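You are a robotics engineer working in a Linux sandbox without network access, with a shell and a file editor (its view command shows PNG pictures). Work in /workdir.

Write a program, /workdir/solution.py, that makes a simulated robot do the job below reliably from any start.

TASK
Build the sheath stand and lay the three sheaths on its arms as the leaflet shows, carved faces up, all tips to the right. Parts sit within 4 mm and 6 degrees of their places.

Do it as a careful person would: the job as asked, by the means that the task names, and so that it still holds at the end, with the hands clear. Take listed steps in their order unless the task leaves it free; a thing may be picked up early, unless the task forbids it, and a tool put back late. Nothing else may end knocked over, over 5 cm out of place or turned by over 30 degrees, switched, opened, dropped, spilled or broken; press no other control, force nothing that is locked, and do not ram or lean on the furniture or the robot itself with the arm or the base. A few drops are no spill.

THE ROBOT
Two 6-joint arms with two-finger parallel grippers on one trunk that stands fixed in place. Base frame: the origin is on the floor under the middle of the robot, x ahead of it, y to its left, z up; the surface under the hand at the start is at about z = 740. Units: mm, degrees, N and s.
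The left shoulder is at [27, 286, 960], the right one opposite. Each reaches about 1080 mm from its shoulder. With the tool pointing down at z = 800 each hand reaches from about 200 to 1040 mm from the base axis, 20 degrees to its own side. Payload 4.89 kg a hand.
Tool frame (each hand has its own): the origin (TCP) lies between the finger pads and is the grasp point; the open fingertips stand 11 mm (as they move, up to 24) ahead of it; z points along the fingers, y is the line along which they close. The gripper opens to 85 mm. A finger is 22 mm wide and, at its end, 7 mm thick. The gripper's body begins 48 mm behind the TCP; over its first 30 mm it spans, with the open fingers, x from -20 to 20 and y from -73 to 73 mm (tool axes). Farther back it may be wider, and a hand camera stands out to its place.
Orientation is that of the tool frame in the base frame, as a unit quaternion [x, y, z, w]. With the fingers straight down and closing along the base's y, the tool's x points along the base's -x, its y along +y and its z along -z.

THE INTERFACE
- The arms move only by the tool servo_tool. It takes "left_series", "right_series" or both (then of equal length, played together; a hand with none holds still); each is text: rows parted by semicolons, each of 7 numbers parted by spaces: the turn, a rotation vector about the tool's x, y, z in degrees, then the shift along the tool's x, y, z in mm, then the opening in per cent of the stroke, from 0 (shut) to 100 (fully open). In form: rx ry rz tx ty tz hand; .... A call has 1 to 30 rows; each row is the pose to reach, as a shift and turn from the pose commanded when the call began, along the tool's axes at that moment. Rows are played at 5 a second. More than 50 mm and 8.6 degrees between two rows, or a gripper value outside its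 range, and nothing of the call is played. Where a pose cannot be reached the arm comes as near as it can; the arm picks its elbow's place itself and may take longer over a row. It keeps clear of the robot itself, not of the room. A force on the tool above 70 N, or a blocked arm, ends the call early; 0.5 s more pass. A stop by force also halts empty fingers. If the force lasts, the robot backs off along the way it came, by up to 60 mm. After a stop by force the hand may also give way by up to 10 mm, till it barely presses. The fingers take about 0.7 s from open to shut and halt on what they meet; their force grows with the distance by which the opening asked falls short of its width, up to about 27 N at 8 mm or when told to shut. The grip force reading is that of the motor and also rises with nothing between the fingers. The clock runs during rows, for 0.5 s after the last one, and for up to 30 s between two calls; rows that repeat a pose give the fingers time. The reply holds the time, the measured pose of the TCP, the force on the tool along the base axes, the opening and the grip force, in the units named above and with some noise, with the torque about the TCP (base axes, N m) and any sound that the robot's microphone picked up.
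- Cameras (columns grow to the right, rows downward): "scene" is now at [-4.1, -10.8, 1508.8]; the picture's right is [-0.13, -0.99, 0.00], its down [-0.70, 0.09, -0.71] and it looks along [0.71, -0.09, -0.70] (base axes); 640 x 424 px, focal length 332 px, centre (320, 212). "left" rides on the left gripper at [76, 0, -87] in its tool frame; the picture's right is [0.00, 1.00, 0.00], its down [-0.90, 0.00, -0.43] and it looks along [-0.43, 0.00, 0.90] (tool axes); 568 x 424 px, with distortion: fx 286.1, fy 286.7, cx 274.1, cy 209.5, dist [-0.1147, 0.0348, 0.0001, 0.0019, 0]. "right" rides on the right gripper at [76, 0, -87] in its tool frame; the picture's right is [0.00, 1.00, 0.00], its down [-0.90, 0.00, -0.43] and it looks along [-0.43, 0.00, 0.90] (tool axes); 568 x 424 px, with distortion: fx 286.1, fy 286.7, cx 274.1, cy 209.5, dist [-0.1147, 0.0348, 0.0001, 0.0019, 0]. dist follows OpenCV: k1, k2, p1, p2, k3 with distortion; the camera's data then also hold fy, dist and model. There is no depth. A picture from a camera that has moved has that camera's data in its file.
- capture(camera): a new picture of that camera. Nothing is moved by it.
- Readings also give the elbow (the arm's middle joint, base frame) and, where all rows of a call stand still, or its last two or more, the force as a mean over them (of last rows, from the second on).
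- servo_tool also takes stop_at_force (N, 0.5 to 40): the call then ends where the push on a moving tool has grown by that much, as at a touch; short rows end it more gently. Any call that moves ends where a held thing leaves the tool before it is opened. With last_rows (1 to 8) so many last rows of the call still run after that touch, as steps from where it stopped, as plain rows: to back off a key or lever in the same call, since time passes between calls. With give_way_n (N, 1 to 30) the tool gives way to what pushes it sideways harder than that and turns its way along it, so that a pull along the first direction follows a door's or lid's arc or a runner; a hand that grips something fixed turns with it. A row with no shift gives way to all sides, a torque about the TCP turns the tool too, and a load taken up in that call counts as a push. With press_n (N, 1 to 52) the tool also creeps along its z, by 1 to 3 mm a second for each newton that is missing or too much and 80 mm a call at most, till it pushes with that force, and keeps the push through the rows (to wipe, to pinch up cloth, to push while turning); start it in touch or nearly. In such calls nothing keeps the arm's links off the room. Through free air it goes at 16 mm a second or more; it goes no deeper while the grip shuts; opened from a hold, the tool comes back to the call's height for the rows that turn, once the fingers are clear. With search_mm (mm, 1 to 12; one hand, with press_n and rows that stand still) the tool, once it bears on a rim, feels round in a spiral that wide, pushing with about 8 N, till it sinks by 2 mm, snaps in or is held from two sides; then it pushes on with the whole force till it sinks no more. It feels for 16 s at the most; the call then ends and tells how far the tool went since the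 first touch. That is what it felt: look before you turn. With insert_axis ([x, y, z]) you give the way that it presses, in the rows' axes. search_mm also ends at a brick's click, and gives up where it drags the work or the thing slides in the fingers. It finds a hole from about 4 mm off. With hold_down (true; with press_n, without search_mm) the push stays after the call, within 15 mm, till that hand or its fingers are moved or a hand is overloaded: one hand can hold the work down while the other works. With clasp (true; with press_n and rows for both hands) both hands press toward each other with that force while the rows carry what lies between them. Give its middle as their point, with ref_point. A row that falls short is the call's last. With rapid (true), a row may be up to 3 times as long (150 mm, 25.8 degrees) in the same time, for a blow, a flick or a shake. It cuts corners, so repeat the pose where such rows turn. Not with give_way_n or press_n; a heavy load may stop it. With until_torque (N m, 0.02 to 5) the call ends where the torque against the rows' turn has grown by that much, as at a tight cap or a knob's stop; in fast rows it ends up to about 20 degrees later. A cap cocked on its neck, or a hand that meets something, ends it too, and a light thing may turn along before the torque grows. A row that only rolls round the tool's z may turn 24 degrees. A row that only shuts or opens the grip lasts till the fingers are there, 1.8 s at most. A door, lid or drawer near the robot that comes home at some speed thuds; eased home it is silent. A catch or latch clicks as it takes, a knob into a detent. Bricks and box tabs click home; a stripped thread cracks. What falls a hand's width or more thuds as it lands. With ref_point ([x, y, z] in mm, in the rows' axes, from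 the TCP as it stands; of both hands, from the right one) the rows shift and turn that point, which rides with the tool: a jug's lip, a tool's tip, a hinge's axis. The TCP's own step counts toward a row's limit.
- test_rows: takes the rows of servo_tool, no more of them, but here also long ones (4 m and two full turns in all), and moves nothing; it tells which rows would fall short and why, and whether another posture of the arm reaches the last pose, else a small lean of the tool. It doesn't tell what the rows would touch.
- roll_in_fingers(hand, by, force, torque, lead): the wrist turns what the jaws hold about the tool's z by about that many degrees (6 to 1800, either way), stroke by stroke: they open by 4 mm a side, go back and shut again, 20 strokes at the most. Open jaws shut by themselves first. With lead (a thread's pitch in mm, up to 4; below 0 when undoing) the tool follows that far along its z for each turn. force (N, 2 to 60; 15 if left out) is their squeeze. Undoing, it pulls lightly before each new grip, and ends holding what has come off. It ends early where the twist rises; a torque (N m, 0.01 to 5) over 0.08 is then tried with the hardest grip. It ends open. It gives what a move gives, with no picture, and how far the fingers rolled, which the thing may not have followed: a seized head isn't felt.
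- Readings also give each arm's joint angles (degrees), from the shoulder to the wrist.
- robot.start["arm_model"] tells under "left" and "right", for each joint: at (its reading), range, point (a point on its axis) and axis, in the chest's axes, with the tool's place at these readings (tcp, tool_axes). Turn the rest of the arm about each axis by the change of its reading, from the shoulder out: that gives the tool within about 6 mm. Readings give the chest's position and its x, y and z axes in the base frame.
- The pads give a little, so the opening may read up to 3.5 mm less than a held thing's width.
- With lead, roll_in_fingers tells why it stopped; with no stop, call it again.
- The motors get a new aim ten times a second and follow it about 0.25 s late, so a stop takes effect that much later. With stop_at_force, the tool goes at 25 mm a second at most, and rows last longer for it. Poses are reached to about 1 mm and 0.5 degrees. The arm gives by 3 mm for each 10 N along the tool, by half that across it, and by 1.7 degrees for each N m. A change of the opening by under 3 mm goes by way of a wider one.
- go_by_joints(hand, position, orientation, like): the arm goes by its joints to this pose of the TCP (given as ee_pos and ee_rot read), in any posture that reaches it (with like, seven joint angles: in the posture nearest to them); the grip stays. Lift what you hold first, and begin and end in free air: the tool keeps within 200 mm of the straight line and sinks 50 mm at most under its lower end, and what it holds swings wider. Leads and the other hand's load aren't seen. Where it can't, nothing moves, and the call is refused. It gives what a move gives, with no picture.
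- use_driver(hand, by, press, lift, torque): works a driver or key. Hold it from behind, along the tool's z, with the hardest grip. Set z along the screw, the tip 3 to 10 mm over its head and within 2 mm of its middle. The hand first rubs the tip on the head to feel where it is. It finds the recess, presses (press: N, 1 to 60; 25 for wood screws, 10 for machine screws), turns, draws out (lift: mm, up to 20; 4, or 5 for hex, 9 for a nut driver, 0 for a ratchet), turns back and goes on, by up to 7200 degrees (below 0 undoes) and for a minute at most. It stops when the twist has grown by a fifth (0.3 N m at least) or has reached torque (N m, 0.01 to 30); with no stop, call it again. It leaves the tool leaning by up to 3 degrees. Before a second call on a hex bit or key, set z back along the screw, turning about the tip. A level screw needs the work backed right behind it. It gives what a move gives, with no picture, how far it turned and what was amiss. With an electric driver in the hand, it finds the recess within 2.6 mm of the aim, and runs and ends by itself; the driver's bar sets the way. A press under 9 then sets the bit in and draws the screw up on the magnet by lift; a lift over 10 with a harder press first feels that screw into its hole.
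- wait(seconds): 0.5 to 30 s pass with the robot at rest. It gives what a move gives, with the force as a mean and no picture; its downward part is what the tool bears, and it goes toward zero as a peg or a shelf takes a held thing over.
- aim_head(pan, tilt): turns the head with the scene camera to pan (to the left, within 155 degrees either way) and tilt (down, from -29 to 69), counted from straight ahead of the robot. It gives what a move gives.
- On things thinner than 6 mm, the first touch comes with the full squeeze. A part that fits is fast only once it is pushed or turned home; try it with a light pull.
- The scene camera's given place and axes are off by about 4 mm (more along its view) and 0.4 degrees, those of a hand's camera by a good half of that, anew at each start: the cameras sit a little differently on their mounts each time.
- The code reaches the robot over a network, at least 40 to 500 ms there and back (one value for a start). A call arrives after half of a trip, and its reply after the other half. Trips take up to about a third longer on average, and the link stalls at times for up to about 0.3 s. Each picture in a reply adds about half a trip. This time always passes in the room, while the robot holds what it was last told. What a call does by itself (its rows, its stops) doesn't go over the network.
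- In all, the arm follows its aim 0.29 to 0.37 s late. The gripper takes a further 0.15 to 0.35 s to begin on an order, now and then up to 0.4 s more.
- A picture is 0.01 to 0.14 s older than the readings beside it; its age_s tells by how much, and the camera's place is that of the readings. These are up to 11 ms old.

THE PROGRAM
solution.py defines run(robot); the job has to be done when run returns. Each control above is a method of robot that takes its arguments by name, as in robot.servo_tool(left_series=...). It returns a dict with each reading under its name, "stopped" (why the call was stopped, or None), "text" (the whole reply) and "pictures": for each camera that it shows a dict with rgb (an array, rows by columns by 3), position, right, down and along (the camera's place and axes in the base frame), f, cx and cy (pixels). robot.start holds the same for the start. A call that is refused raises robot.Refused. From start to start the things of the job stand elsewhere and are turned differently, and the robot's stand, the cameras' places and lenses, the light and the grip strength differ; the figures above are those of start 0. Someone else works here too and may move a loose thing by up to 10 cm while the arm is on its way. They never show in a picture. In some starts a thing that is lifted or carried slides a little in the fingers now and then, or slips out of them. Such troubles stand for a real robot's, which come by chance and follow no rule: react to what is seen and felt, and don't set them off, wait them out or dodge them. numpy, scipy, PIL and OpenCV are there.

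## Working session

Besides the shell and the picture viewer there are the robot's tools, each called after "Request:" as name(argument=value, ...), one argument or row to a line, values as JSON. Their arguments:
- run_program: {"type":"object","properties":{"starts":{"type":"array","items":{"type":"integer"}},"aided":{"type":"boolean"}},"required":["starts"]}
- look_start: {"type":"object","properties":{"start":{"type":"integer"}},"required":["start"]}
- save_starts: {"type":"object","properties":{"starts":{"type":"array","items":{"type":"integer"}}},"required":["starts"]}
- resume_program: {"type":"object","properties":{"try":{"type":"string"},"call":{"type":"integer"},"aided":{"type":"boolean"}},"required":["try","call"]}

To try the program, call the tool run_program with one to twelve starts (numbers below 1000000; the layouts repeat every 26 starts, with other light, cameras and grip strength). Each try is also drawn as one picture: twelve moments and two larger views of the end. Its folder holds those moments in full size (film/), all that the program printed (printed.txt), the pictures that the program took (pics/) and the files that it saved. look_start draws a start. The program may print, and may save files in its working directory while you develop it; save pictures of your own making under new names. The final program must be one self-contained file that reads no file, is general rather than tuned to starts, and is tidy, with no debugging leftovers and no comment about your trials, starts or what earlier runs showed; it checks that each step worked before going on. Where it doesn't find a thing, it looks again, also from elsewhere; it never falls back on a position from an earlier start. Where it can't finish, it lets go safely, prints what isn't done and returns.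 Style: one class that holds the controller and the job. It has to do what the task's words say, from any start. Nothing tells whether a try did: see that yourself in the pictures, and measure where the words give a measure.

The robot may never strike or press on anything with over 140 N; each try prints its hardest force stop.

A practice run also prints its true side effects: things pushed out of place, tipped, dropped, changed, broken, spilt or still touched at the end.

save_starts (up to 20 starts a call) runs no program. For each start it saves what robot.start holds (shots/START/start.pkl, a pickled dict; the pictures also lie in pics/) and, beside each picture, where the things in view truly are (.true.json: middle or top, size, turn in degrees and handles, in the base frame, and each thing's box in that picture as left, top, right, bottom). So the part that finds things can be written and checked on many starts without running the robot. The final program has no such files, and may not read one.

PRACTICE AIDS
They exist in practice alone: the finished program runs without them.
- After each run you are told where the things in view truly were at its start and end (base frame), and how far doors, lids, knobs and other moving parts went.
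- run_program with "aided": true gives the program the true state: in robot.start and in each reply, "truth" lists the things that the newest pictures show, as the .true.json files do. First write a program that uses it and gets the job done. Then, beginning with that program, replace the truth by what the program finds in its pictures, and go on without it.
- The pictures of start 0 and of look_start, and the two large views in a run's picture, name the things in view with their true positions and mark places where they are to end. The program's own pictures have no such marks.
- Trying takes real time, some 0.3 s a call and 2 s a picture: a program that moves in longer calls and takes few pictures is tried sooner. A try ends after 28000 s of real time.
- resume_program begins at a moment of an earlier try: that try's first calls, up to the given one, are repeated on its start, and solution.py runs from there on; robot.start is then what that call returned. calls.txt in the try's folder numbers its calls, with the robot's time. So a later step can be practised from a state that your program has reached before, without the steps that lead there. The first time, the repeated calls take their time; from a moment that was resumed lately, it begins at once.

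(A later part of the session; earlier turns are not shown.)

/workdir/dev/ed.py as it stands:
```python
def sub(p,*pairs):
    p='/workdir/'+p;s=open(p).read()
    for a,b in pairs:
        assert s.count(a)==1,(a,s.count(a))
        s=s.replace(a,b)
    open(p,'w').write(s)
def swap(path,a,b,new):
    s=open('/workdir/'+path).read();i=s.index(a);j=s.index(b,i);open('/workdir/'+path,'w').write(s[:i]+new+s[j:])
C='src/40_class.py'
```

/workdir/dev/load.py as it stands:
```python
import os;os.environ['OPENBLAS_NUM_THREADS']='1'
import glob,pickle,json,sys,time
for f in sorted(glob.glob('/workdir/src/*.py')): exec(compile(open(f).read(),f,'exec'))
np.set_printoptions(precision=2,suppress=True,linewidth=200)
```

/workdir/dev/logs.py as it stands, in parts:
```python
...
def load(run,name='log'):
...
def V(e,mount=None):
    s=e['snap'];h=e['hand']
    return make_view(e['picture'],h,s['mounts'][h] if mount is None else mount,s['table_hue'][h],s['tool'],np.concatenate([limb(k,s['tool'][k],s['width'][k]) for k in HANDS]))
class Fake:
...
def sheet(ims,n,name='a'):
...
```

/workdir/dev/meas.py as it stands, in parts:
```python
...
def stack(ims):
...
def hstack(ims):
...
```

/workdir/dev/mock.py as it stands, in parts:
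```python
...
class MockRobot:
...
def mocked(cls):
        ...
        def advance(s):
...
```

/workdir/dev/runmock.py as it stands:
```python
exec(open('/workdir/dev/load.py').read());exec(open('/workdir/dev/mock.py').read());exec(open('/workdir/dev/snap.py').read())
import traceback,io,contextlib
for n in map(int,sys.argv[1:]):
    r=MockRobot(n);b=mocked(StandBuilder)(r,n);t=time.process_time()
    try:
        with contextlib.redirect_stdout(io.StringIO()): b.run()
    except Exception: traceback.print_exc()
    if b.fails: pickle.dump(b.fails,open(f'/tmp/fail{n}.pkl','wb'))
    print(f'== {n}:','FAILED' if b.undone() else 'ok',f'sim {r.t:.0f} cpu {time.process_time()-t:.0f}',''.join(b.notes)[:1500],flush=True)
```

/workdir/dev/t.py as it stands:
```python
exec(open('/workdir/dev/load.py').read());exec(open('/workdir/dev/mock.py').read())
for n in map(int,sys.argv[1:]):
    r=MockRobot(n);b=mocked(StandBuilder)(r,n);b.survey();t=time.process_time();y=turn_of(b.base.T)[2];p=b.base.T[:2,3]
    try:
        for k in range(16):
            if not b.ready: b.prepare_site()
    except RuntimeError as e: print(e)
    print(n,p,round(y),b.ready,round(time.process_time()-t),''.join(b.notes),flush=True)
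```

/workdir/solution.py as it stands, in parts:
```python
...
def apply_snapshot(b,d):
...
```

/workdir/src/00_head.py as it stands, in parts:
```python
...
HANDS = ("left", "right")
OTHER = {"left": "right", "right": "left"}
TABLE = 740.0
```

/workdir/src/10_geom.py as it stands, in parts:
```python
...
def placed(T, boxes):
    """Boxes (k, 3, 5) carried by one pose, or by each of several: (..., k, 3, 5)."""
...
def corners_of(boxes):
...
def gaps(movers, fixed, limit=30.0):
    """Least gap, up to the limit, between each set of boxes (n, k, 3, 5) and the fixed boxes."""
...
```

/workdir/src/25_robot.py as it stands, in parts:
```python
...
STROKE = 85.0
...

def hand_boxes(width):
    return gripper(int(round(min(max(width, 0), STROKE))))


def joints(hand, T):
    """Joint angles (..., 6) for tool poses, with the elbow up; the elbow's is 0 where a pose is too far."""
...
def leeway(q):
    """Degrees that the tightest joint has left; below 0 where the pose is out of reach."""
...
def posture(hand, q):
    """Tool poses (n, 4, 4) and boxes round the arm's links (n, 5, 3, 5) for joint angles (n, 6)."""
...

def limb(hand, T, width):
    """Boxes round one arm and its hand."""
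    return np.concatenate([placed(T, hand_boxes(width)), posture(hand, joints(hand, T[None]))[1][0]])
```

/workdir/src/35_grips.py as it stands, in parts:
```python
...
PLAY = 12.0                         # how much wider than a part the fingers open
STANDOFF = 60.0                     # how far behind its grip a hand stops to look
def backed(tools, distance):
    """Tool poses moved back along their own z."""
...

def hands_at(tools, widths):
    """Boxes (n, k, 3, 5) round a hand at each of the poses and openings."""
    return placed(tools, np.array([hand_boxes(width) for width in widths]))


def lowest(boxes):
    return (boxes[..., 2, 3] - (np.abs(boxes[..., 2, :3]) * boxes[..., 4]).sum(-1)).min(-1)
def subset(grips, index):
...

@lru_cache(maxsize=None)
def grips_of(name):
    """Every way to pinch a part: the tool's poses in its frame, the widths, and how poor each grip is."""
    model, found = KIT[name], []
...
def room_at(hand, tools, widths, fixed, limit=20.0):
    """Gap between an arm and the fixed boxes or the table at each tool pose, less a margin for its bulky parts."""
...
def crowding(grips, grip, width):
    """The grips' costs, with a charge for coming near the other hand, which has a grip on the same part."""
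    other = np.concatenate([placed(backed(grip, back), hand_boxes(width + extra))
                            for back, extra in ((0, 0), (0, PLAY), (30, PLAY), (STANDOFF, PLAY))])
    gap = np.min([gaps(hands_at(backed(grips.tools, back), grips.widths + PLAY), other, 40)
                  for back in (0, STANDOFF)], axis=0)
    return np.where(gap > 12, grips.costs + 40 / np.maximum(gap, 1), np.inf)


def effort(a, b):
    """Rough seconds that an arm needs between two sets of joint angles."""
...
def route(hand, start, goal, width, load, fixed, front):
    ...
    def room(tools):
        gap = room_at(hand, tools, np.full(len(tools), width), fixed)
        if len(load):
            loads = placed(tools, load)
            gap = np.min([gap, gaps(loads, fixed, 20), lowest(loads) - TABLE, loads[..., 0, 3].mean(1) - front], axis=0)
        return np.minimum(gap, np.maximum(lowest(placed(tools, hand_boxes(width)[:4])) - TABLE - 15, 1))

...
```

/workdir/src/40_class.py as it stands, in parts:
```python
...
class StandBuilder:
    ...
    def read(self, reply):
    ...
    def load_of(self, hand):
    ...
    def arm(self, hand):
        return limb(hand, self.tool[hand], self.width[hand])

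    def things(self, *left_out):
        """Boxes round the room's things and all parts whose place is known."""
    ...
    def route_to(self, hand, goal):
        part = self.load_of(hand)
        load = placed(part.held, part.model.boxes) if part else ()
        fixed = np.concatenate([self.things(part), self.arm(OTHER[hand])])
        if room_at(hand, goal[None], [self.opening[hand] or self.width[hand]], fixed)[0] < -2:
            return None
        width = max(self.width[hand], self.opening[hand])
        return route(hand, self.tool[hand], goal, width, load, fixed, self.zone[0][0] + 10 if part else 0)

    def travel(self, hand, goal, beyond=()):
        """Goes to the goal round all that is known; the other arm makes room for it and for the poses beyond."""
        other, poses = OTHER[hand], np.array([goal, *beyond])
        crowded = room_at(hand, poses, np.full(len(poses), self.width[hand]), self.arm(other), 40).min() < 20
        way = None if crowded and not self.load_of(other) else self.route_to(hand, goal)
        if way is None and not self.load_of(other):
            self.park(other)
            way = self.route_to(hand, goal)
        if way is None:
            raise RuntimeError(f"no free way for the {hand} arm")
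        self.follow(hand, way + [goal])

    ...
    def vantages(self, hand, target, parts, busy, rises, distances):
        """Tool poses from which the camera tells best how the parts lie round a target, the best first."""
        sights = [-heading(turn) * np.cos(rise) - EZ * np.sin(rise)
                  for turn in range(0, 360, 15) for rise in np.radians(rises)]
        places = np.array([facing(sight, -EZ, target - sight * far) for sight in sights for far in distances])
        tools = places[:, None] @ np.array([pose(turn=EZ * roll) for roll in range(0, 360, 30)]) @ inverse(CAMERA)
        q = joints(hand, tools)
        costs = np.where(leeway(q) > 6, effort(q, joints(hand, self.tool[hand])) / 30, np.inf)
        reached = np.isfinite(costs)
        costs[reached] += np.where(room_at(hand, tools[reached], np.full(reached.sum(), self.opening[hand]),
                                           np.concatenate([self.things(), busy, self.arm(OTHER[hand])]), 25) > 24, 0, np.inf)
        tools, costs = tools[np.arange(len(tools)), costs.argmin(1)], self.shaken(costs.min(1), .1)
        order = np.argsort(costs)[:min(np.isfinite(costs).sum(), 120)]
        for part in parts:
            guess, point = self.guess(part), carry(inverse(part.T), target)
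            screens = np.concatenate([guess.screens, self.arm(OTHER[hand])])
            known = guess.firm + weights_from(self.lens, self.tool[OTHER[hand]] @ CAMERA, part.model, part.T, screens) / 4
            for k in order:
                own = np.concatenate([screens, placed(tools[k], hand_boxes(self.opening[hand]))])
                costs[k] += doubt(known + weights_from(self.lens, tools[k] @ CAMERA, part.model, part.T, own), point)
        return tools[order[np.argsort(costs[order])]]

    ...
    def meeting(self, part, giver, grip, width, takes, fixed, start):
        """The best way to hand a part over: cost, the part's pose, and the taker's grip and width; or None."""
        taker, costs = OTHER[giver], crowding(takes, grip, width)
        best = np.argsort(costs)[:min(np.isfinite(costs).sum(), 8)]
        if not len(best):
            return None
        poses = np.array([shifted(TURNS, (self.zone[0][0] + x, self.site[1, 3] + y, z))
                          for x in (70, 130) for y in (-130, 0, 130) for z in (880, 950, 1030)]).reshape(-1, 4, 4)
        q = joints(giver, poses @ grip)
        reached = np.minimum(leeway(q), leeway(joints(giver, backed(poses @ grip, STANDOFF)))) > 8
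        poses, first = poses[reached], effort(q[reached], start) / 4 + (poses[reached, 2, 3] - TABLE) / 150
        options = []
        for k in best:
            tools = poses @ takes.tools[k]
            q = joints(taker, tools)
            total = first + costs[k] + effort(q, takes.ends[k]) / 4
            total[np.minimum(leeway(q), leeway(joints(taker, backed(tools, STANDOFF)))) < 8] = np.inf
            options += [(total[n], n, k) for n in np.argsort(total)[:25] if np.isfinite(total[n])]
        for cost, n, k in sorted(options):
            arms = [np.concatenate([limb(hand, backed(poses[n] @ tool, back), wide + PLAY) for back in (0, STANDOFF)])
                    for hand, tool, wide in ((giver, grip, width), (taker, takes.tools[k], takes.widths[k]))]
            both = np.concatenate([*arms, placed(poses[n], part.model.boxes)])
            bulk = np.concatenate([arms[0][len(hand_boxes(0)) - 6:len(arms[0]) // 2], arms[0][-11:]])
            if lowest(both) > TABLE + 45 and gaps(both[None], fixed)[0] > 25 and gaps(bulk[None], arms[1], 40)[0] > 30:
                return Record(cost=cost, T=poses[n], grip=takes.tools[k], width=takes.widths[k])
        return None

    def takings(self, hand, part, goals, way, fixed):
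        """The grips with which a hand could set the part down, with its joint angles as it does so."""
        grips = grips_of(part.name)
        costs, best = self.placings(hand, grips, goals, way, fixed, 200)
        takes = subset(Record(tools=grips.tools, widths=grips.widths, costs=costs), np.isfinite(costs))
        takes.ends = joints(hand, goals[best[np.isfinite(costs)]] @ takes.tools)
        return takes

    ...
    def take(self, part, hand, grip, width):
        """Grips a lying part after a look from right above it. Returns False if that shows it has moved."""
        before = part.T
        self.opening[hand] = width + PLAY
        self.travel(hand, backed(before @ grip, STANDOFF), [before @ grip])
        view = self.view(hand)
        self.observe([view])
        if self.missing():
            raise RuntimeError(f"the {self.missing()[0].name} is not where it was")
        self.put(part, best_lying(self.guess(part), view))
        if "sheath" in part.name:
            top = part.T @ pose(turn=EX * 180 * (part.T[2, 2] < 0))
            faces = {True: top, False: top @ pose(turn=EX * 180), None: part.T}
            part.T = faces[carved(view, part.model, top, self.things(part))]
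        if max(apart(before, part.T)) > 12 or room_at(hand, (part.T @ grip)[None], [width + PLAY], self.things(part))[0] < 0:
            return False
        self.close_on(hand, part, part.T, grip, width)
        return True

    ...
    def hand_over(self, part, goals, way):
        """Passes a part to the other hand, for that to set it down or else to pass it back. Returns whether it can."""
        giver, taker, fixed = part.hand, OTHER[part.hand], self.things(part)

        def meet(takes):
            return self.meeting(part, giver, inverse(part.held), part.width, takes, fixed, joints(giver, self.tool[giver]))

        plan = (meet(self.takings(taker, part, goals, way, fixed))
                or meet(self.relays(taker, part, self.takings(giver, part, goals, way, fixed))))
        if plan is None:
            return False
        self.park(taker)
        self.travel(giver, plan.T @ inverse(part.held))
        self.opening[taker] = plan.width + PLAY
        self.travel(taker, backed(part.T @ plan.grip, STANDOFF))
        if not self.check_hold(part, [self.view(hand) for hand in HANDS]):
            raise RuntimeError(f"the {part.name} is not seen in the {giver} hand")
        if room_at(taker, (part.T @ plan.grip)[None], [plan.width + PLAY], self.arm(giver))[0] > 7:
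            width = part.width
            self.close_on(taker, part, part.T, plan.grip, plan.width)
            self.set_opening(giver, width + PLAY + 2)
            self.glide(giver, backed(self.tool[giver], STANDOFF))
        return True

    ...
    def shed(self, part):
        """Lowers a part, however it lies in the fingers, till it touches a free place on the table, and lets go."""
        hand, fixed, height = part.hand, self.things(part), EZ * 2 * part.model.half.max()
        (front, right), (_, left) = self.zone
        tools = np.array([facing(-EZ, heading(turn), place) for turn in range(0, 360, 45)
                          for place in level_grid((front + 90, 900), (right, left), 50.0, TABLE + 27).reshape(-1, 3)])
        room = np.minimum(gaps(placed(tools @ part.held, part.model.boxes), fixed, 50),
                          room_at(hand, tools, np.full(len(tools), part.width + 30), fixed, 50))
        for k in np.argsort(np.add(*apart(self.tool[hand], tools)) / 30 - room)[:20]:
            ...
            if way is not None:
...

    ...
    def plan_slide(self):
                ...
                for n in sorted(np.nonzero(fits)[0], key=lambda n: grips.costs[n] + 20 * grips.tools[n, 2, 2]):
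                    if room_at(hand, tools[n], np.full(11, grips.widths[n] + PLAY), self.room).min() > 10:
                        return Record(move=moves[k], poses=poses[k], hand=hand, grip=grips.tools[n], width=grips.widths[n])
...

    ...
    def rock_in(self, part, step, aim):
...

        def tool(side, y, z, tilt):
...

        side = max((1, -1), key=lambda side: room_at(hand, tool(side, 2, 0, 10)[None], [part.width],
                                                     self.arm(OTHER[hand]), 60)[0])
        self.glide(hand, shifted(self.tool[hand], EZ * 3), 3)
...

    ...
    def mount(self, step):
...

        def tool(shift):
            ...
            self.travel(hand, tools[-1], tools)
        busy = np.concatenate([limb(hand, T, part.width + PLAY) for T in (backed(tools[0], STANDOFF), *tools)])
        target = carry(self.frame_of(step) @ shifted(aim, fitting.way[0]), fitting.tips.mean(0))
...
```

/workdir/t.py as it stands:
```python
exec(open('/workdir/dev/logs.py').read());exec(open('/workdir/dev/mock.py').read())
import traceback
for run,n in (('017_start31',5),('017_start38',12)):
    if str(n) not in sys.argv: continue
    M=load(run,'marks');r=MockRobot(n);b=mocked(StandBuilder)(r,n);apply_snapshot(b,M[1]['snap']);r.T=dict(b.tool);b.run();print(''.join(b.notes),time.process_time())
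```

```bash
cd /workdir && python3 - <<'EOF'
exec(open('dev/ed.py').read())
sub('src/25_robot.py',("""@lru_cache(maxsize=None)
def gripper(width):
    \"\"\"Boxes round a hand, in the tool's frame, at an opening in whole mm; the four of the fingers come first.\"\"\"""","""def gripper(width):
    \"\"\"Boxes round a hand at an opening, in the tool's frame; the four of the fingers come first.\"\"\""""),
("""def hand_boxes(width):
    return gripper(int(round(min(max(width, 0), STROKE))))
""","""GRIPPERS = np.array([gripper(width) for width in np.arange(STROKE + 1)])


def hand_boxes(widths):
    return GRIPPERS[np.clip(np.round(widths), 0, STROKE).astype(int)]
"""))
sub('src/35_grips.py',("np.array([hand_boxes(width) for width in widths])","hand_boxes(widths)"))
EOF
python3 t.py 5 & python3 -m cProfile -o /tmp/p.prof dev/runmock.py 100; wait; python3 -c "
import pstats;pstats.Stats('/tmp/p.prof').sort_stats('cumtime').print_stats(32)" | tail -36 | cut -c1-150
```

```text
The stand is built.
 upr:l>r>l upr:l>r rai:l>r arm:l arm:l arm:l arm:l arm:l arm:l fin:l fin:l dar:r-23>l30 red:r-23>l30 pal:r-23>l30 77.392493205
== 100: ok sim 604 cpu 125  fin:l(down 848,465) bas:l(slid 860,40,-90 by 121 tilt 20) upr:l~>r upr:l>r rai:l arm:l arm:r arm:l arm:r arm:r arm:r fin:l fin:r dar:r10>l-40 red:r-23>l30 pal:r-23>l30

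   ncalls  tottime  percall  cumtime  percall filename:lineno(function)
    422/1    0.018    0.000  128.543  128.543 {built-in method builtins.exec}
        1    0.000    0.000  128.543  128.543 dev/runmock.py:1(<module>)
        1    0.001    0.001  126.488  126.488 /workdir/src/40_class.py:842(run)
       19    0.000    0.000  126.348    6.650 <string>:83(advance)
       19    0.000    0.000  126.314    6.648 /workdir/src/40_class.py:814(advance)
       14    0.005    0.000  112.516    8.037 /workdir/src/40_class.py:768(mount)
       15    0.001    0.000   69.991    4.666 /workdir/src/40_class.py:484(fetch)
     9557   13.328    0.001   66.706    0.007 /workdir/src/10_geom.py:107(gaps)
       15    0.001    0.000   59.324    3.955 /workdir/src/40_class.py:435(pick)
       15    0.003    0.000   55.442    3.696 /workdir/src/40_class.py:375(choose_grip)
     2447    0.307    0.000   52.652    0.022 /workdir/src/35_grips.py:55(room_at)
      104    0.911    0.009   52.170    0.502 /workdir/src/40_class.py:325(meeting)
     5471   30.733    0.006   50.972    0.009 /workdir/src/10_geom.py:97(separation)
       68    0.001    0.000   47.226    0.695 /workdir/src/40_class.py:390(<genexpr>)
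      109    0.005    0.000   47.225    0.433 /workdir/src/40_class.py:387(<genexpr>)
       16    0.000    0.000   38.019    2.376 <string>:98(take_vantage)
       16    0.000    0.000   38.019    2.376 /workdir/src/40_class.py:305(take_vantage)
       16    0.002    0.000   36.576    2.286 <string>:70(vantages)
       16    0.104    0.007   36.574    2.286 /workdir/src/40_class.py:283(vantages)
    18698    5.226    0.000   33.418    0.002 /workdir/src/25_robot.py:67(posture)
    14669    0.437    0.000   31.141    0.002 /workdir/src/25_robot.py:88(limb)
       81    0.007    0.000   14.865    0.184 /workdir/src/40_class.py:128(route_to)
      104    0.018    0.000   14.848    0.143 /workdir/src/35_grips.py:88(crowding)
       81    0.154    0.002   14.384    0.178 /workdir/src/35_grips.py:132(route)
      673    0.063    0.000   11.525    0.017 /workdir/src/35_grips.py:144(free)
       41    0.001    0.000   10.954    0.267 <string>:72(travel)
       41    0.001    0.000   10.952    0.267 /workdir/src/40_class.py:137(travel)
      220    0.110    0.001   10.059    0.046 /workdir/src/35_grips.py:64(strain)
        5    0.001    0.000    9.774    1.955 /workdir/src/40_class.py:454(hand_over)
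        3    0.000    0.000    9.269    3.090 /workdir/src/40_class.py:623(prepare_site)
```

```bash
cd /workdir && python3 - <<'EOF'
exec(open('dev/ed.py').read())
swap('src/25_robot.py','def limb(','    return np.concatenate([placed(T, hand_boxes(width))','''def limbs(hand, tools, widths):
    """Boxes (n, k, 3, 5) round an arm and its hand at each tool pose; the last eleven are the bulky ones."""
''')
sub('src/25_robot.py',("    return np.concatenate([placed(T, hand_boxes(width)), posture(hand, joints(hand, T[None]))[1][0]])","    return np.hstack([placed(tools, hand_boxes(widths)), posture(hand, joints(hand, tools))[1]])"))
swap(C,'        options = []\n        for k in best:','    def takings(','''        options = []
        for k in best:
            tools = poses @ takes.tools[k]
            q = joints(taker, tools)
            total = first + costs[k] + effort(q, takes.ends[k]) / 4
            total[np.minimum(leeway(q), leeway(joints(taker, backed(tools, STANDOFF)))) < 8] = np.inf
            options += [(total[n], n, k) for n in np.argsort(total)[:25] if np.isfinite(total[n])]
        if not options:
            return None
        costs, places, chosen = (list(column) for column in zip(*sorted(options)))
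        poses, takes = poses[places], subset(takes, chosen)
        giving, taking = (np.stack([limbs(hand, backed(poses @ tools, back), widths + PLAY) for back in (0, STANDOFF)], 1)
                          for hand, tools, widths in ((giver, grip, width), (taker, takes.tools, takes.widths)))
        for k, T in enumerate(poses):
            both = np.concatenate([*giving[k], *taking[k], placed(T, part.model.boxes)])
            if (lowest(both) > TABLE + 45 and gaps(giving[k, :, -11:], np.concatenate(taking[k]), 40).min() > 30
                    and gaps(both[None], fixed, 26)[0] > 25):
                return Record(cost=costs[k], T=T, grip=takes.tools[k], width=takes.widths[k])
        return None

''')
sub(C,("        return limb(hand, self.tool[hand], self.width[hand])","        return limbs(hand, self.tool[hand][None], self.width[hand])[0]"),
("        busy = np.concatenate([limb(hand, T, part.width + PLAY) for T in (backed(tools[0], STANDOFF), *tools)])","        busy = np.concatenate(limbs(hand, np.array([backed(tools[0], STANDOFF), *tools]), part.width + PLAY))"),
("""        reached = np.isfinite(costs)
        costs[reached] += np.where(room_at(hand, tools[reached], np.full(reached.sum(), self.opening[hand]),
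                                           np.concatenate([self.things(), busy, self.arm(OTHER[hand])]), 25) > 24, 0, np.inf)
""","""        fixed, reached = np.concatenate([self.things(), busy, self.arm(OTHER[hand])]), np.isfinite(costs)
        costs[reached] += np.where(room_at(hand, tools[reached], self.opening[hand], fixed, 25) > 24, 0, np.inf)
"""),
("room_at(hand, goal[None], [self.opening[hand] or self.width[hand]], fixed)","room_at(hand, goal[None], self.opening[hand] or self.width[hand], fixed)"),
("room_at(hand, poses, np.full(len(poses), self.width[hand]), self.arm(other), 40)","room_at(hand, poses, self.width[hand], self.arm(other), 40)"),
("[width + PLAY], self.things(part))","width + PLAY, self.things(part))"),
("[plan.width + PLAY], self.arm(giver))","plan.width + PLAY, self.arm(giver))"),
("np.full(11, grips.widths[n] + PLAY)","grips.widths[n] + PLAY"),
("[None], [part.width],\n","[None], part.width,\n"),
("np.full(len(tools), part.width + 30)","part.width + 30"))
sub('src/35_grips.py',("np.full(len(tools), width)","width"))
s=open('src/35_grips.py').read()
s=s.replace('''def hands_at(tools, widths):
    """Boxes (n, k, 3, 5) round a hand at each of the poses and openings."""
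    return placed(tools, hand_boxes(widths))


''','');open('src/35_grips.py','w').write(s)
sub('src/25_robot.py',('''def hand_boxes(widths):
    return GRIPPERS[np.clip(np.round(widths), 0, STROKE).astype(int)]
''','''def hands_at(tools, widths):
    """Boxes (..., k, 3, 5) round a hand at each of the poses and openings."""
    return placed(tools, GRIPPERS[np.clip(np.round(widths), 0, STROKE).astype(int)])
'''),("placed(tools, hand_boxes(widths))","hands_at(tools, widths)"))
sub('src/35_grips.py',("placed(backed(grip, back), hand_boxes(width + extra))","hands_at(backed(grip, back), width + extra)"),("placed(tools, hand_boxes(width)[:4])","hands_at(tools, width)[:, :4]"))
sub(C,("placed(tools[k], hand_boxes(self.opening[hand]))","hands_at(tools[k], self.opening[hand])"))
sub('dev/logs.py',("limb(k,s['tool'][k],s['width'][k])","limbs(k,s['tool'][k][None],s['width'][k])[0]"))
EOF
grep -n "hand_boxes\|limb(" src/* dev/*.py; (python3 dev/runmock.py $(seq 100 104) > /tmp/m0.txt 2>&1 & python3 dev/runmock.py $(seq 105 109) > /tmp/m1.txt 2>&1; wait); cat /tmp/m0.txt /tmp/m1.txt
```

```text
dev/det.py:14:        v=make_view(c,h,np.eye(4),tab.get(h),tools,np.concatenate([limb(k,tools[k],85) for k in tools]));tab[h]=v.table;out.append(v)
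dev/e2.py:37:        views=s.view_from_aside(OTHER[hand],target,s.tool[hand][:3,1],[part,host],np.concatenate([limb(hand,tool(d),part.width+PLAY) for d in(0,depth+20)]))
dev/e4.py:14:    s.take_vantage(OTHER[hand],carry(shifted(s.place_of(seat,hosts),out*(depth+8)),tip),[part,*hosts],np.concatenate([limb(hand,tool(d),part.width+PLAY) for d in(0,depth+20)]))
== 100: ok sim 604 cpu 93  fin:l(down 848,465) bas:l(slid 860,40,-90 by 121 tilt 20) upr:l~>r upr:l>r rai:l arm:l arm:r arm:l arm:r arm:r arm:r fin:l fin:r dar:r10>l-40 red:r-23>l30 pal:r-23>l30
== 101: ok sim 611 cpu 77  arm:r(down 675,-237) bas:l(slid 860,0,-90 by -112 tilt 0) upr:l upr:l>r rai:l arm:r arm:r arm:l arm:r arm:l arm:r fin:l fin:r dar:r-23>l40 red:r-22>l40[DROP 674,-91 up[0 0 1]] red:l-22>r30 pal:r-23>l30
== 102: ok sim 572 cpu 78  upr:l upr:l>r rai:l arm:l arm:r arm:l arm:l arm:l arm:r~
   !!the arm has slid too far in the fingers ['mount']
   (down 625,35)
   !!the arm had to be laid down for another grip ['mount']
    arm:r fin:l fin:l dar:r-23>l40 red:r-22>l40 pal:r-22>l40
== 103: FAILED sim 224 cpu 59  upr:l(down 824,453)
   !!no way to take the rail up ['prepare_site', 'put_aside', 'set_down', 'set_down', 'fetch', 'pick', 'choose_grip']
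   
   !!no way to take the rail up ['prepare_site', 'put_aside', 'set_down', 'set_down', 'fetch', 'pick', 'choose_grip']
   
   !!no way to take the rail up ['prepare_site', 'put_aside', 'set_down', 'set_down', 'fetch', 'pick', 'choose_grip']
   
   !!no way to take the rail up ['prepare_site', 'put_aside', 'set_down', 'set_down', 'fetch', 'pick', 'choose_grip']
   
   !!no way to take the rail up ['prepare_site', 'put_aside', 'set_down', 'set_down', 'fetch', 'pick', 'choose_grip']
   
   !!no way to take the rail up ['prepare_site', 'put_aside', 'set_down', 'set_down', 'fetch', 'pick', 'choose_grip']
   
   !!no way to take the rail up ['prepare_site', 'put_aside', 'set_down', 'set_down', 'fetch', 'pick', 'choose_grip']
   
   !!no way to take the rail up ['prepare_site', 'put_aside', 'set_down', 'set_down', 'fetch', 'pick', 'choose_grip']
   
   !!no way to take the rail up ['prepare_site', 'put_aside', 'set_down', 'set_down', 'fetch', 'pick', 'choose_grip']
   
   !!no way to take the rail up ['prepare_site', 'put_aside', 'set_down', 'set_down', 'fetch', 'pick', 'choose_grip']
   
== 104: ok sim 711 cpu 105  arm:l(down 605,-72) arm:r(down 630,-322) arm:r(down 655,-147) arm:r(down 755,-372) bas:r(slid 860,-120,-90 by 93 tilt 0) upr:l>r upr:l>r~ rai:l>r arm:r arm:r arm:r arm:r arm:l arm:r>l fin:r fin:l dar:r-23>l30 red:r10~>l-40 pal:r-23>l40
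== 105: ok sim 663 cpu 80  arm:r(down 651,107) arm:r(down 676,-143) bas:l(slid 890,-80,-90 by -7 tilt 40) upr:l upr:l>r rai:l>r arm:r arm:r arm:l arm:r arm:l arm:r fin:l fin:l dar:r9~>l-40 red:r10>l-40~ pal:r-22>l40[DROP 650,-214 up[0 0 1]] pal:l-14>r30
== 106: ok sim 653 cpu 80  arm:r~(down 632,-188) red:r-12(down 682,-363) bas:r(slid 860,-60,-80 by 149 tilt 0) upr:r upr:l>r rai:l[DROP 761,302 up[0 1 0]] rai:l arm:l arm:r[DROP 743,-148 up[1 0 0]] arm:r arm:l arm:r arm:l arm:l[DROP 748,-192 up[0 0 1]] arm:r fin:l fin:l dar:r9>l-40 red:r-22>l40 pal:r-22>l40
== 107: ok sim 750 cpu 102  arm:r(down 654,-81) fin:l(down 729,169) bas:l(slid 920,80,-100 by -2 tilt 20) upr:r>l upr:l>r rai:l>r arm:l arm:r arm:l arm:r arm:l arm:l>r fin:l~ fin:l dar:r-22>l30[DROP 725,21 up[ 0  0 -1]] dar:r-22>l30~
   !!the dark sheath has slid too far in the fingers ['mount']
   [SHED] dar:r-23>l30 red:r-24>l20 pal:r-23>l30
== 108: ok sim 577 cpu 61  fin:r(down 636,72) upr:r upr:l>r rai:l>r arm:l arm:r arm:r arm:r arm:r arm:r fin:r fin:l dar:r-23>l30 red:r-23>l30 pal:r-23>l30
== 109: ok sim 652 cpu 80  upr:l>r>l upr:l>r rai:l>r arm:l arm:l arm:l arm:l arm:l arm:r fin:l fin:l dar:r-23>l30 red:r-22
   !!no free way for the right arm ['mount', 'fetch', 'hand_over', 'travel', 'travel']
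   
   !!no free way for the right arm ['mount', 'fetch', 'hand_over', 'travel', 'travel']
   (down 750,-300) red:r-23>l40 pal:r-23[DROP 695,-150 up[0 0 1]] pal:l-23>r20
```

```bash
cd /workdir && cat > dev/plan.py <<'EOF'
def topview(b,extra=(),name='a'):
    im=np.full((760,1500,3),255,'u1')
    def dr(B,col):
        for C in corners_of(np.array(B)):
            P=np.stack([750-C[:,1],1230-C[:,0]],1);cv2.polylines(im,[cv2.convexHull(P.astype(np.int32))],True,col,1)
    dr(b.room,(0,0,0))
    if len(b.reserved): dr(b.reserved,(200,200,200))
    for p in b.parts:
        if p.T is not None: dr(placed(p.T,p.model.boxes),(0,0,200) if p.hand else (160,80,0))
    for h in HANDS: dr(b.arm(h),(0,160,0))
    for B in extra: dr(B,(200,0,200))
    cv2.imwrite(f'/workdir/v/{name}.png',im);return im
def failed(n,k=0):
    r=MockRobot(n);b=mocked(StandBuilder)(r,n);apply_snapshot(b,pickle.load(open(f'/tmp/fail{n}.pkl','rb'))[k]);r.T=dict(b.tool);r.w=dict(b.width);b.n=0;return b
EOF
cat > t.py <<'EOF'
exec(open('/workdir/dev/logs.py').read());exec(open('/workdir/dev/mock.py').read());exec(open('/workdir/dev/plan.py').read())
import traceback
b=failed(103);im=topview(b)
b=failed(109)
old=b.route_to
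def rt(hand,goal):
    w=old(hand,goal)
    if w is None:
        print('NO',hand,b.tool[hand],goal,joints(hand,b.tool[hand]),joints(hand,goal),b.zone);global ex;ex=limbs(hand,goal[None],40)[0]
        p=b.load_of(hand);print((goal@p.held)[:3,3],p.T[:3,3])
    return w
b.route_to=rt
try: b.advance()
except RuntimeError as e: print(e)
sheet([im,topview(b,[ex])],1)
EOF
python3 t.py
```

```text
NO right [[ -0.99  -0.15   0.   746.33]
 [ -0.15   0.99   0.   -79.86]
 [ -0.     0.    -1.   809.41]
 [  0.     0.     0.     1.  ]] [[ -0.55  -0.81  -0.23 660.26]
 [ -0.75   0.35   0.57 -24.1 ]
 [ -0.38   0.48  -0.79 899.75]
 [  0.     0.     0.     1.  ]] [ 16.29  47.65  72.17 119.82  90.     7.7 ] [ 10.58  36.5   83.4  111.37  53.21 -52.45] ((np.float64(575.0), np.float64(-450.0)), (np.float64(1040.0), np.float64(590.0)))
[645.   -32.38 880.  ] [724.57 -83.15 795.  ]
NO right [[ -0.99  -0.15   0.   746.33]
 [ -0.15   0.99   0.   -79.86]
 [ -0.     0.    -1.   809.41]
 [  0.     0.     0.     1.  ]] [[ -0.55  -0.81  -0.23 660.26]
 [ -0.75   0.35   0.57 -24.1 ]
 [ -0.38   0.48  -0.79 899.75]
 [  0.     0.     0.     1.  ]] [ 16.29  47.65  72.17 119.82  90.     7.7 ] [ 10.58  36.5   83.4  111.37  53.21 -52.45] ((np.float64(575.0), np.float64(-450.0)), (np.float64(1040.0), np.float64(590.0)))
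[645.   -32.38 880.  ] [724.57 -83.15 795.  ]
no free way for the right arm
```

View /workdir/v/a.png

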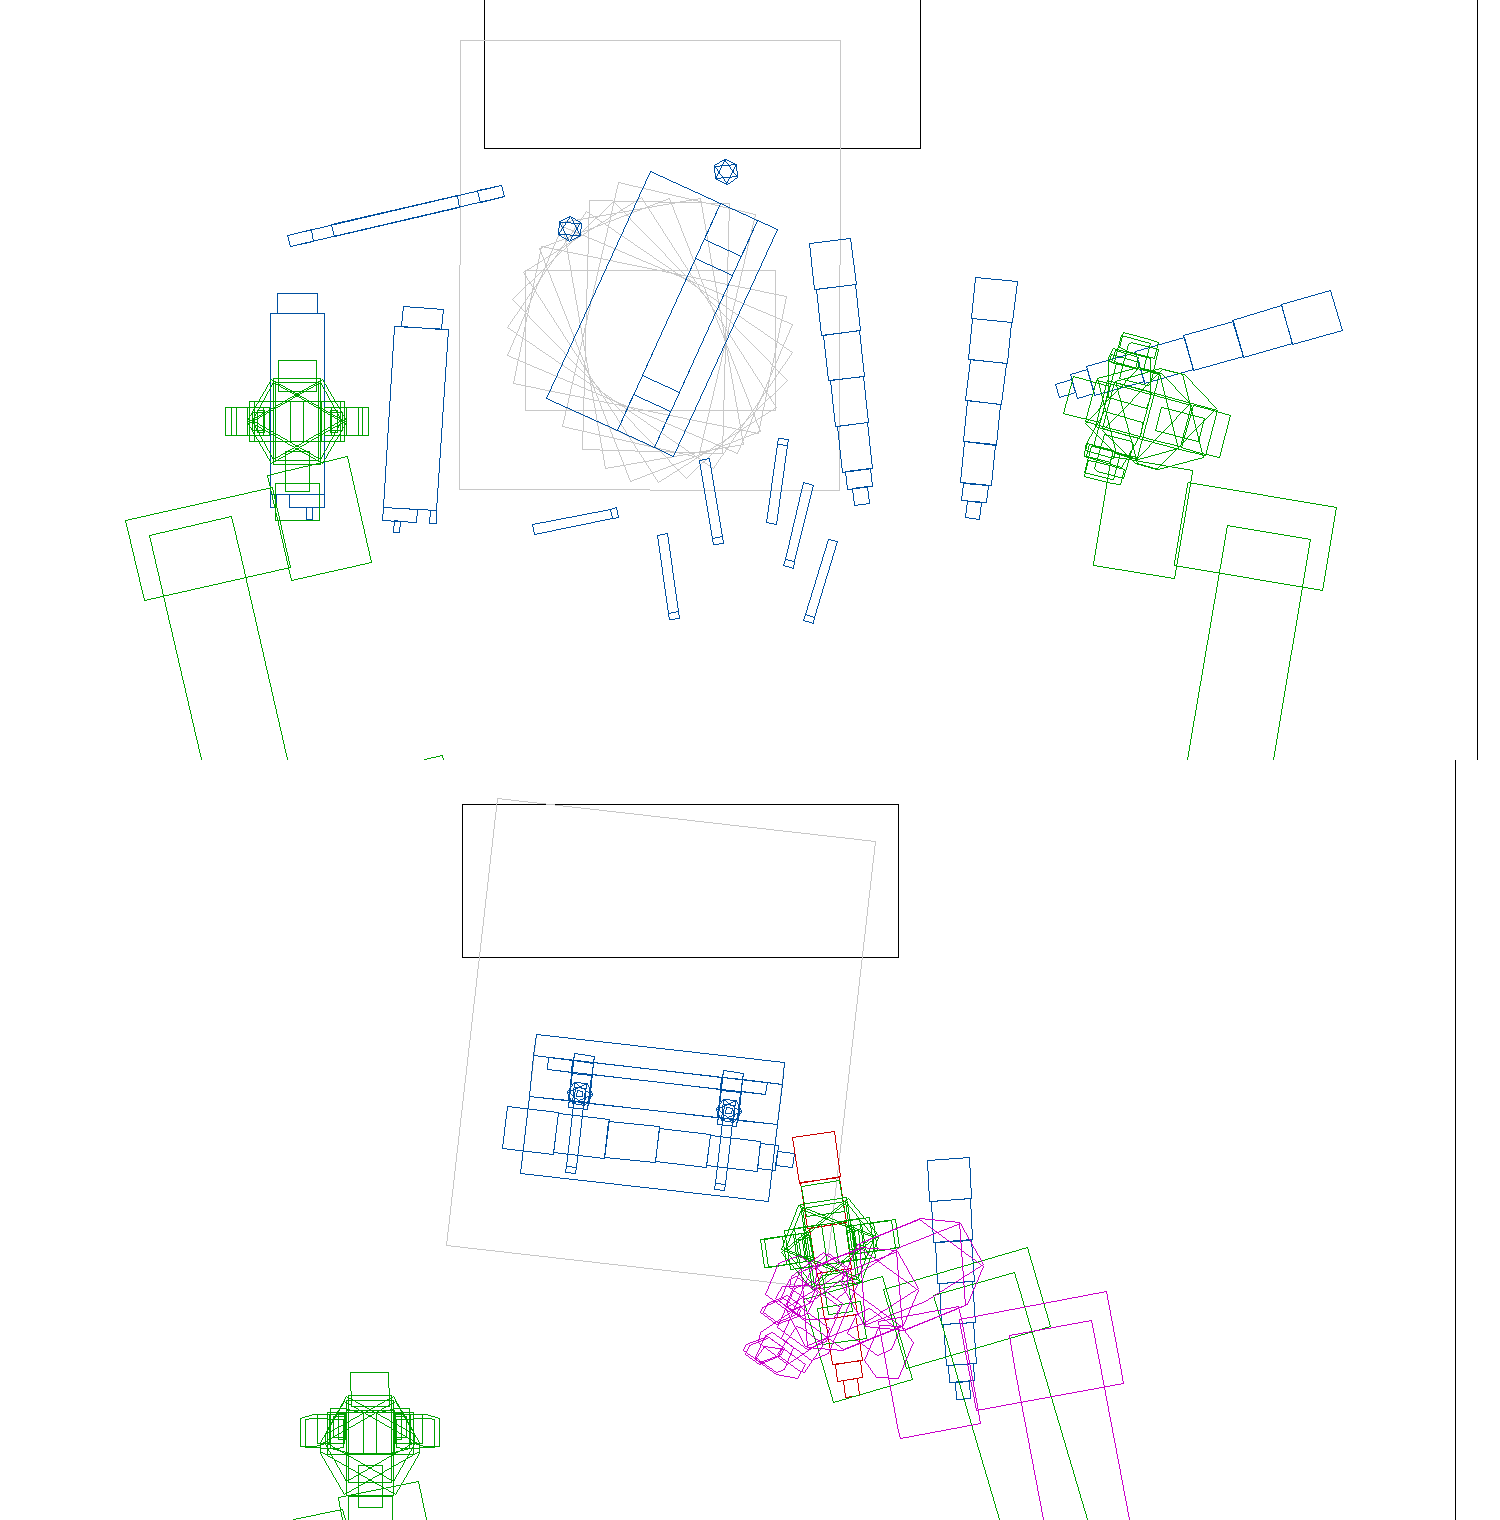

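```bash
cd /workdir && for r in 017_start31 017_start34 017_start37 017_start46 016_start9 016_start6; do grep -B7 "slipped out" runs/$r/printed.txt | grep -E "close|!!!" | cut -c1-210 | sed "s/^/$r /"; done; sed -n '366,376p' runs/017_start31/calls.txt; sed -n '57,67p;285,291p' runs/017_start34/calls.txt;  sed -n '17,25p' runs/017_start46/calls.txt; grep -h "hold True" runs/01[567]*/printed.txt | wc -l
```

```text
017_start31   close left upright [682s c371 v89 cpu147] grip [11.6  0.   0. ] [-1.  0. -0.] [ 0. -1.  0.] 0.86/0.9 0.88/0.6 0.89/0.8
017_start31 !!! [691s c375 v89 cpu147] the upright slipped out of the left hand ['advance', 'mount', 'mount', 'put_aside', 'set_down', 'set_down', 'fetch', 'pick', 'glide', 'follow', 'servo'] 0.86/0.9 0.88/0.6 0.89/0.8
017_start34   close left upright [166s c60 v18 cpu89] grip [-14.41   0.     8.32] [ 0.87  0.   -0.5 ] [0. 1. 0.] 0.88/0.7 0.89/0.6 0.93/0.8 0.80/0.5
017_start34 !!! [179s c66 v18 cpu89] the upright slipped out of the left hand ['advance', 'mount', 'mount', 'travel', 'follow', 'servo'] 0.88/0.7 0.89/0.6 0.93/0.8 0.80/0.5
017_start34   close right arm [617s c286 v86 cpu147] grip [  0.   -13.82  16.09] [ 0.    0.17 -0.98] [-1.  0.  0.] 0.64/1.0 0.69/0.6
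017_start34 !!! [625s c290 v86 cpu147] the arm slipped out of the right hand ['advance', 'mount', 'mount', 'fetch', 'pick', 'glide', 'follow', 'servo'] 0.64/1.0 0.69/0.6
017_start37   close left finial [510s c258 v85 cpu148] grip [ 3.89  6.74 13.48] [-0.25 -0.43 -0.87] [ 0.87 -0.5   0.  ] 0.69/1.0
017_start37 !!! [525s c264 v85 cpu149] the finial slipped out of the left hand ['advance', 'mount', 'mount', 'travel', 'follow', 'servo'] 0.69/1.0
017_start46   close left arm [64s c18 v9 cpu61] grip [  0.   -10.    14.55] [ 0. -0. -1.] [1. 0. 0.] 0.79/0.4 0.68/0.7 0.83/0.5 0.80/1.0 0.82/1.0
017_start46 !!! [77s c24 v9 cpu61] the arm slipped out of the left hand ['advance', 'prepare_site', 'put_aside', 'set_down', 'set_down', 'travel', 'follow', 'servo'] 0.79/0.4 0.68/0.7 0.83/0.5 0.80/1.0 0.82/1.0
016_start9   close right pale sheath [1005s c460 v128 cpu266] grip [14.19  0.   17.01] [-0.34  0.   -0.94] [ 0. -1.  0.] 0.72/1.0
016_start9 !!! [1015s c465 v128 cpu266] the pale sheath slipped out of the right hand ['advance', 'mount', 'mount', 'fetch', 'pick', 'glide', 'follow', 'servo'] 0.72/1.0
366 665.5 s capture
367 672.5 s servo_tool
368 672.8 s capture
369 680.0 s servo_tool
370 681.9 s servo_tool
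371 682.2 s capture
372 684.5 s servo_tool
373 686.8 s servo_tool
374 688.9 s servo_tool
375 691.2 s servo_tool
376 692.8 s servo_tool
57 162.1 s servo_tool
58 162.5 s capture
59 166.3 s servo_tool
60 166.6 s capture
61 169.2 s servo_tool
62 170.7 s servo_tool
63 173.0 s servo_tool
64 175.2 s servo_tool
65 177.0 s servo_tool
66 179.4 s servo_tool
67 181.1 s servo_tool
285 616.8 s servo_tool
286 617.1 s capture
287 619.3 s servo_tool
288 621.7 s servo_tool
289 623.2 s servo_tool
290 625.1 s servo_tool
291 626.1 s servo_tool
17 64.1 s servo_tool
18 64.5 s capture
19 67.1 s servo_tool
20 68.5 s servo_tool
21 70.8 s servo_tool
22 72.3 s servo_tool
23 74.3 s servo_tool
24 77.4 s servo_tool
25 79.1 s servo_tool
426
```

```bash
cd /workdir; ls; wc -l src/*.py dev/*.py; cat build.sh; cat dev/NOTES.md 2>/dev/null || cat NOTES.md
```

```text
NOTES.md
build.sh
dev
pics
runs
shots
solution.py
src
start0
t.py
t2.py
tab.py
v
    14 src/00_head.py
   135 src/10_geom.py
   150 src/20_shapes.py
    91 src/25_robot.py
   369 src/30_vision.py
   180 src/35_grips.py
   867 src/40_class.py
    40 dev/col.py
    89 dev/dbg.py
    29 dev/det.py
    80 dev/dims.py
    28 dev/dropmock.py
    30 dev/e1.py
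    52 dev/e2.py
    17 dev/e3.py
    52 dev/e4.py
     9 dev/ed.py
    65 dev/fitdims.py
    21 dev/kin.py
    25 dev/kit0.py
    65 dev/lib0.py
     4 dev/load.py
    42 dev/logs.py
    15 dev/m1.py
    31 dev/meas.py
   108 dev/mock.py
    14 dev/plan.py
     9 dev/runmock.py
     6 dev/sheet.py
    12 dev/snap.py
    10 dev/sum.py
     8 dev/t.py
  2667 total
#!/bin/sh
# ./build.sh            final file;  ./build.sh dbg [extra.py]   with logging
cd /workdir; cat src/*.py > solution.py
[ "$1" = dbg ] && cat dev/snap.py dev/dbg.py $2 >> solution.py
python3 -m py_compile solution.py && rm -rf __pycache__
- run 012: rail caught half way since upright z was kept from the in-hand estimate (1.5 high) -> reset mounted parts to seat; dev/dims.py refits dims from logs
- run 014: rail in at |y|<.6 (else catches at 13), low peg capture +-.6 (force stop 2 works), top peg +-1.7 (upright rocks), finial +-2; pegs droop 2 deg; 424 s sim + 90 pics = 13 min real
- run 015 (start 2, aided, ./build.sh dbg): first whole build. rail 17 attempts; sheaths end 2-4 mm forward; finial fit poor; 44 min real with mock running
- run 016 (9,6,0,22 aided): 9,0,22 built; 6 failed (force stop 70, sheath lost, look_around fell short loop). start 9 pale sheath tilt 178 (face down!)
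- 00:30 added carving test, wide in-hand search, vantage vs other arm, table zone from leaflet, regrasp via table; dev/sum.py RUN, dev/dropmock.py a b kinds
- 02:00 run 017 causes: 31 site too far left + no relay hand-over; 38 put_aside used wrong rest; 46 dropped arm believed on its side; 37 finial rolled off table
```

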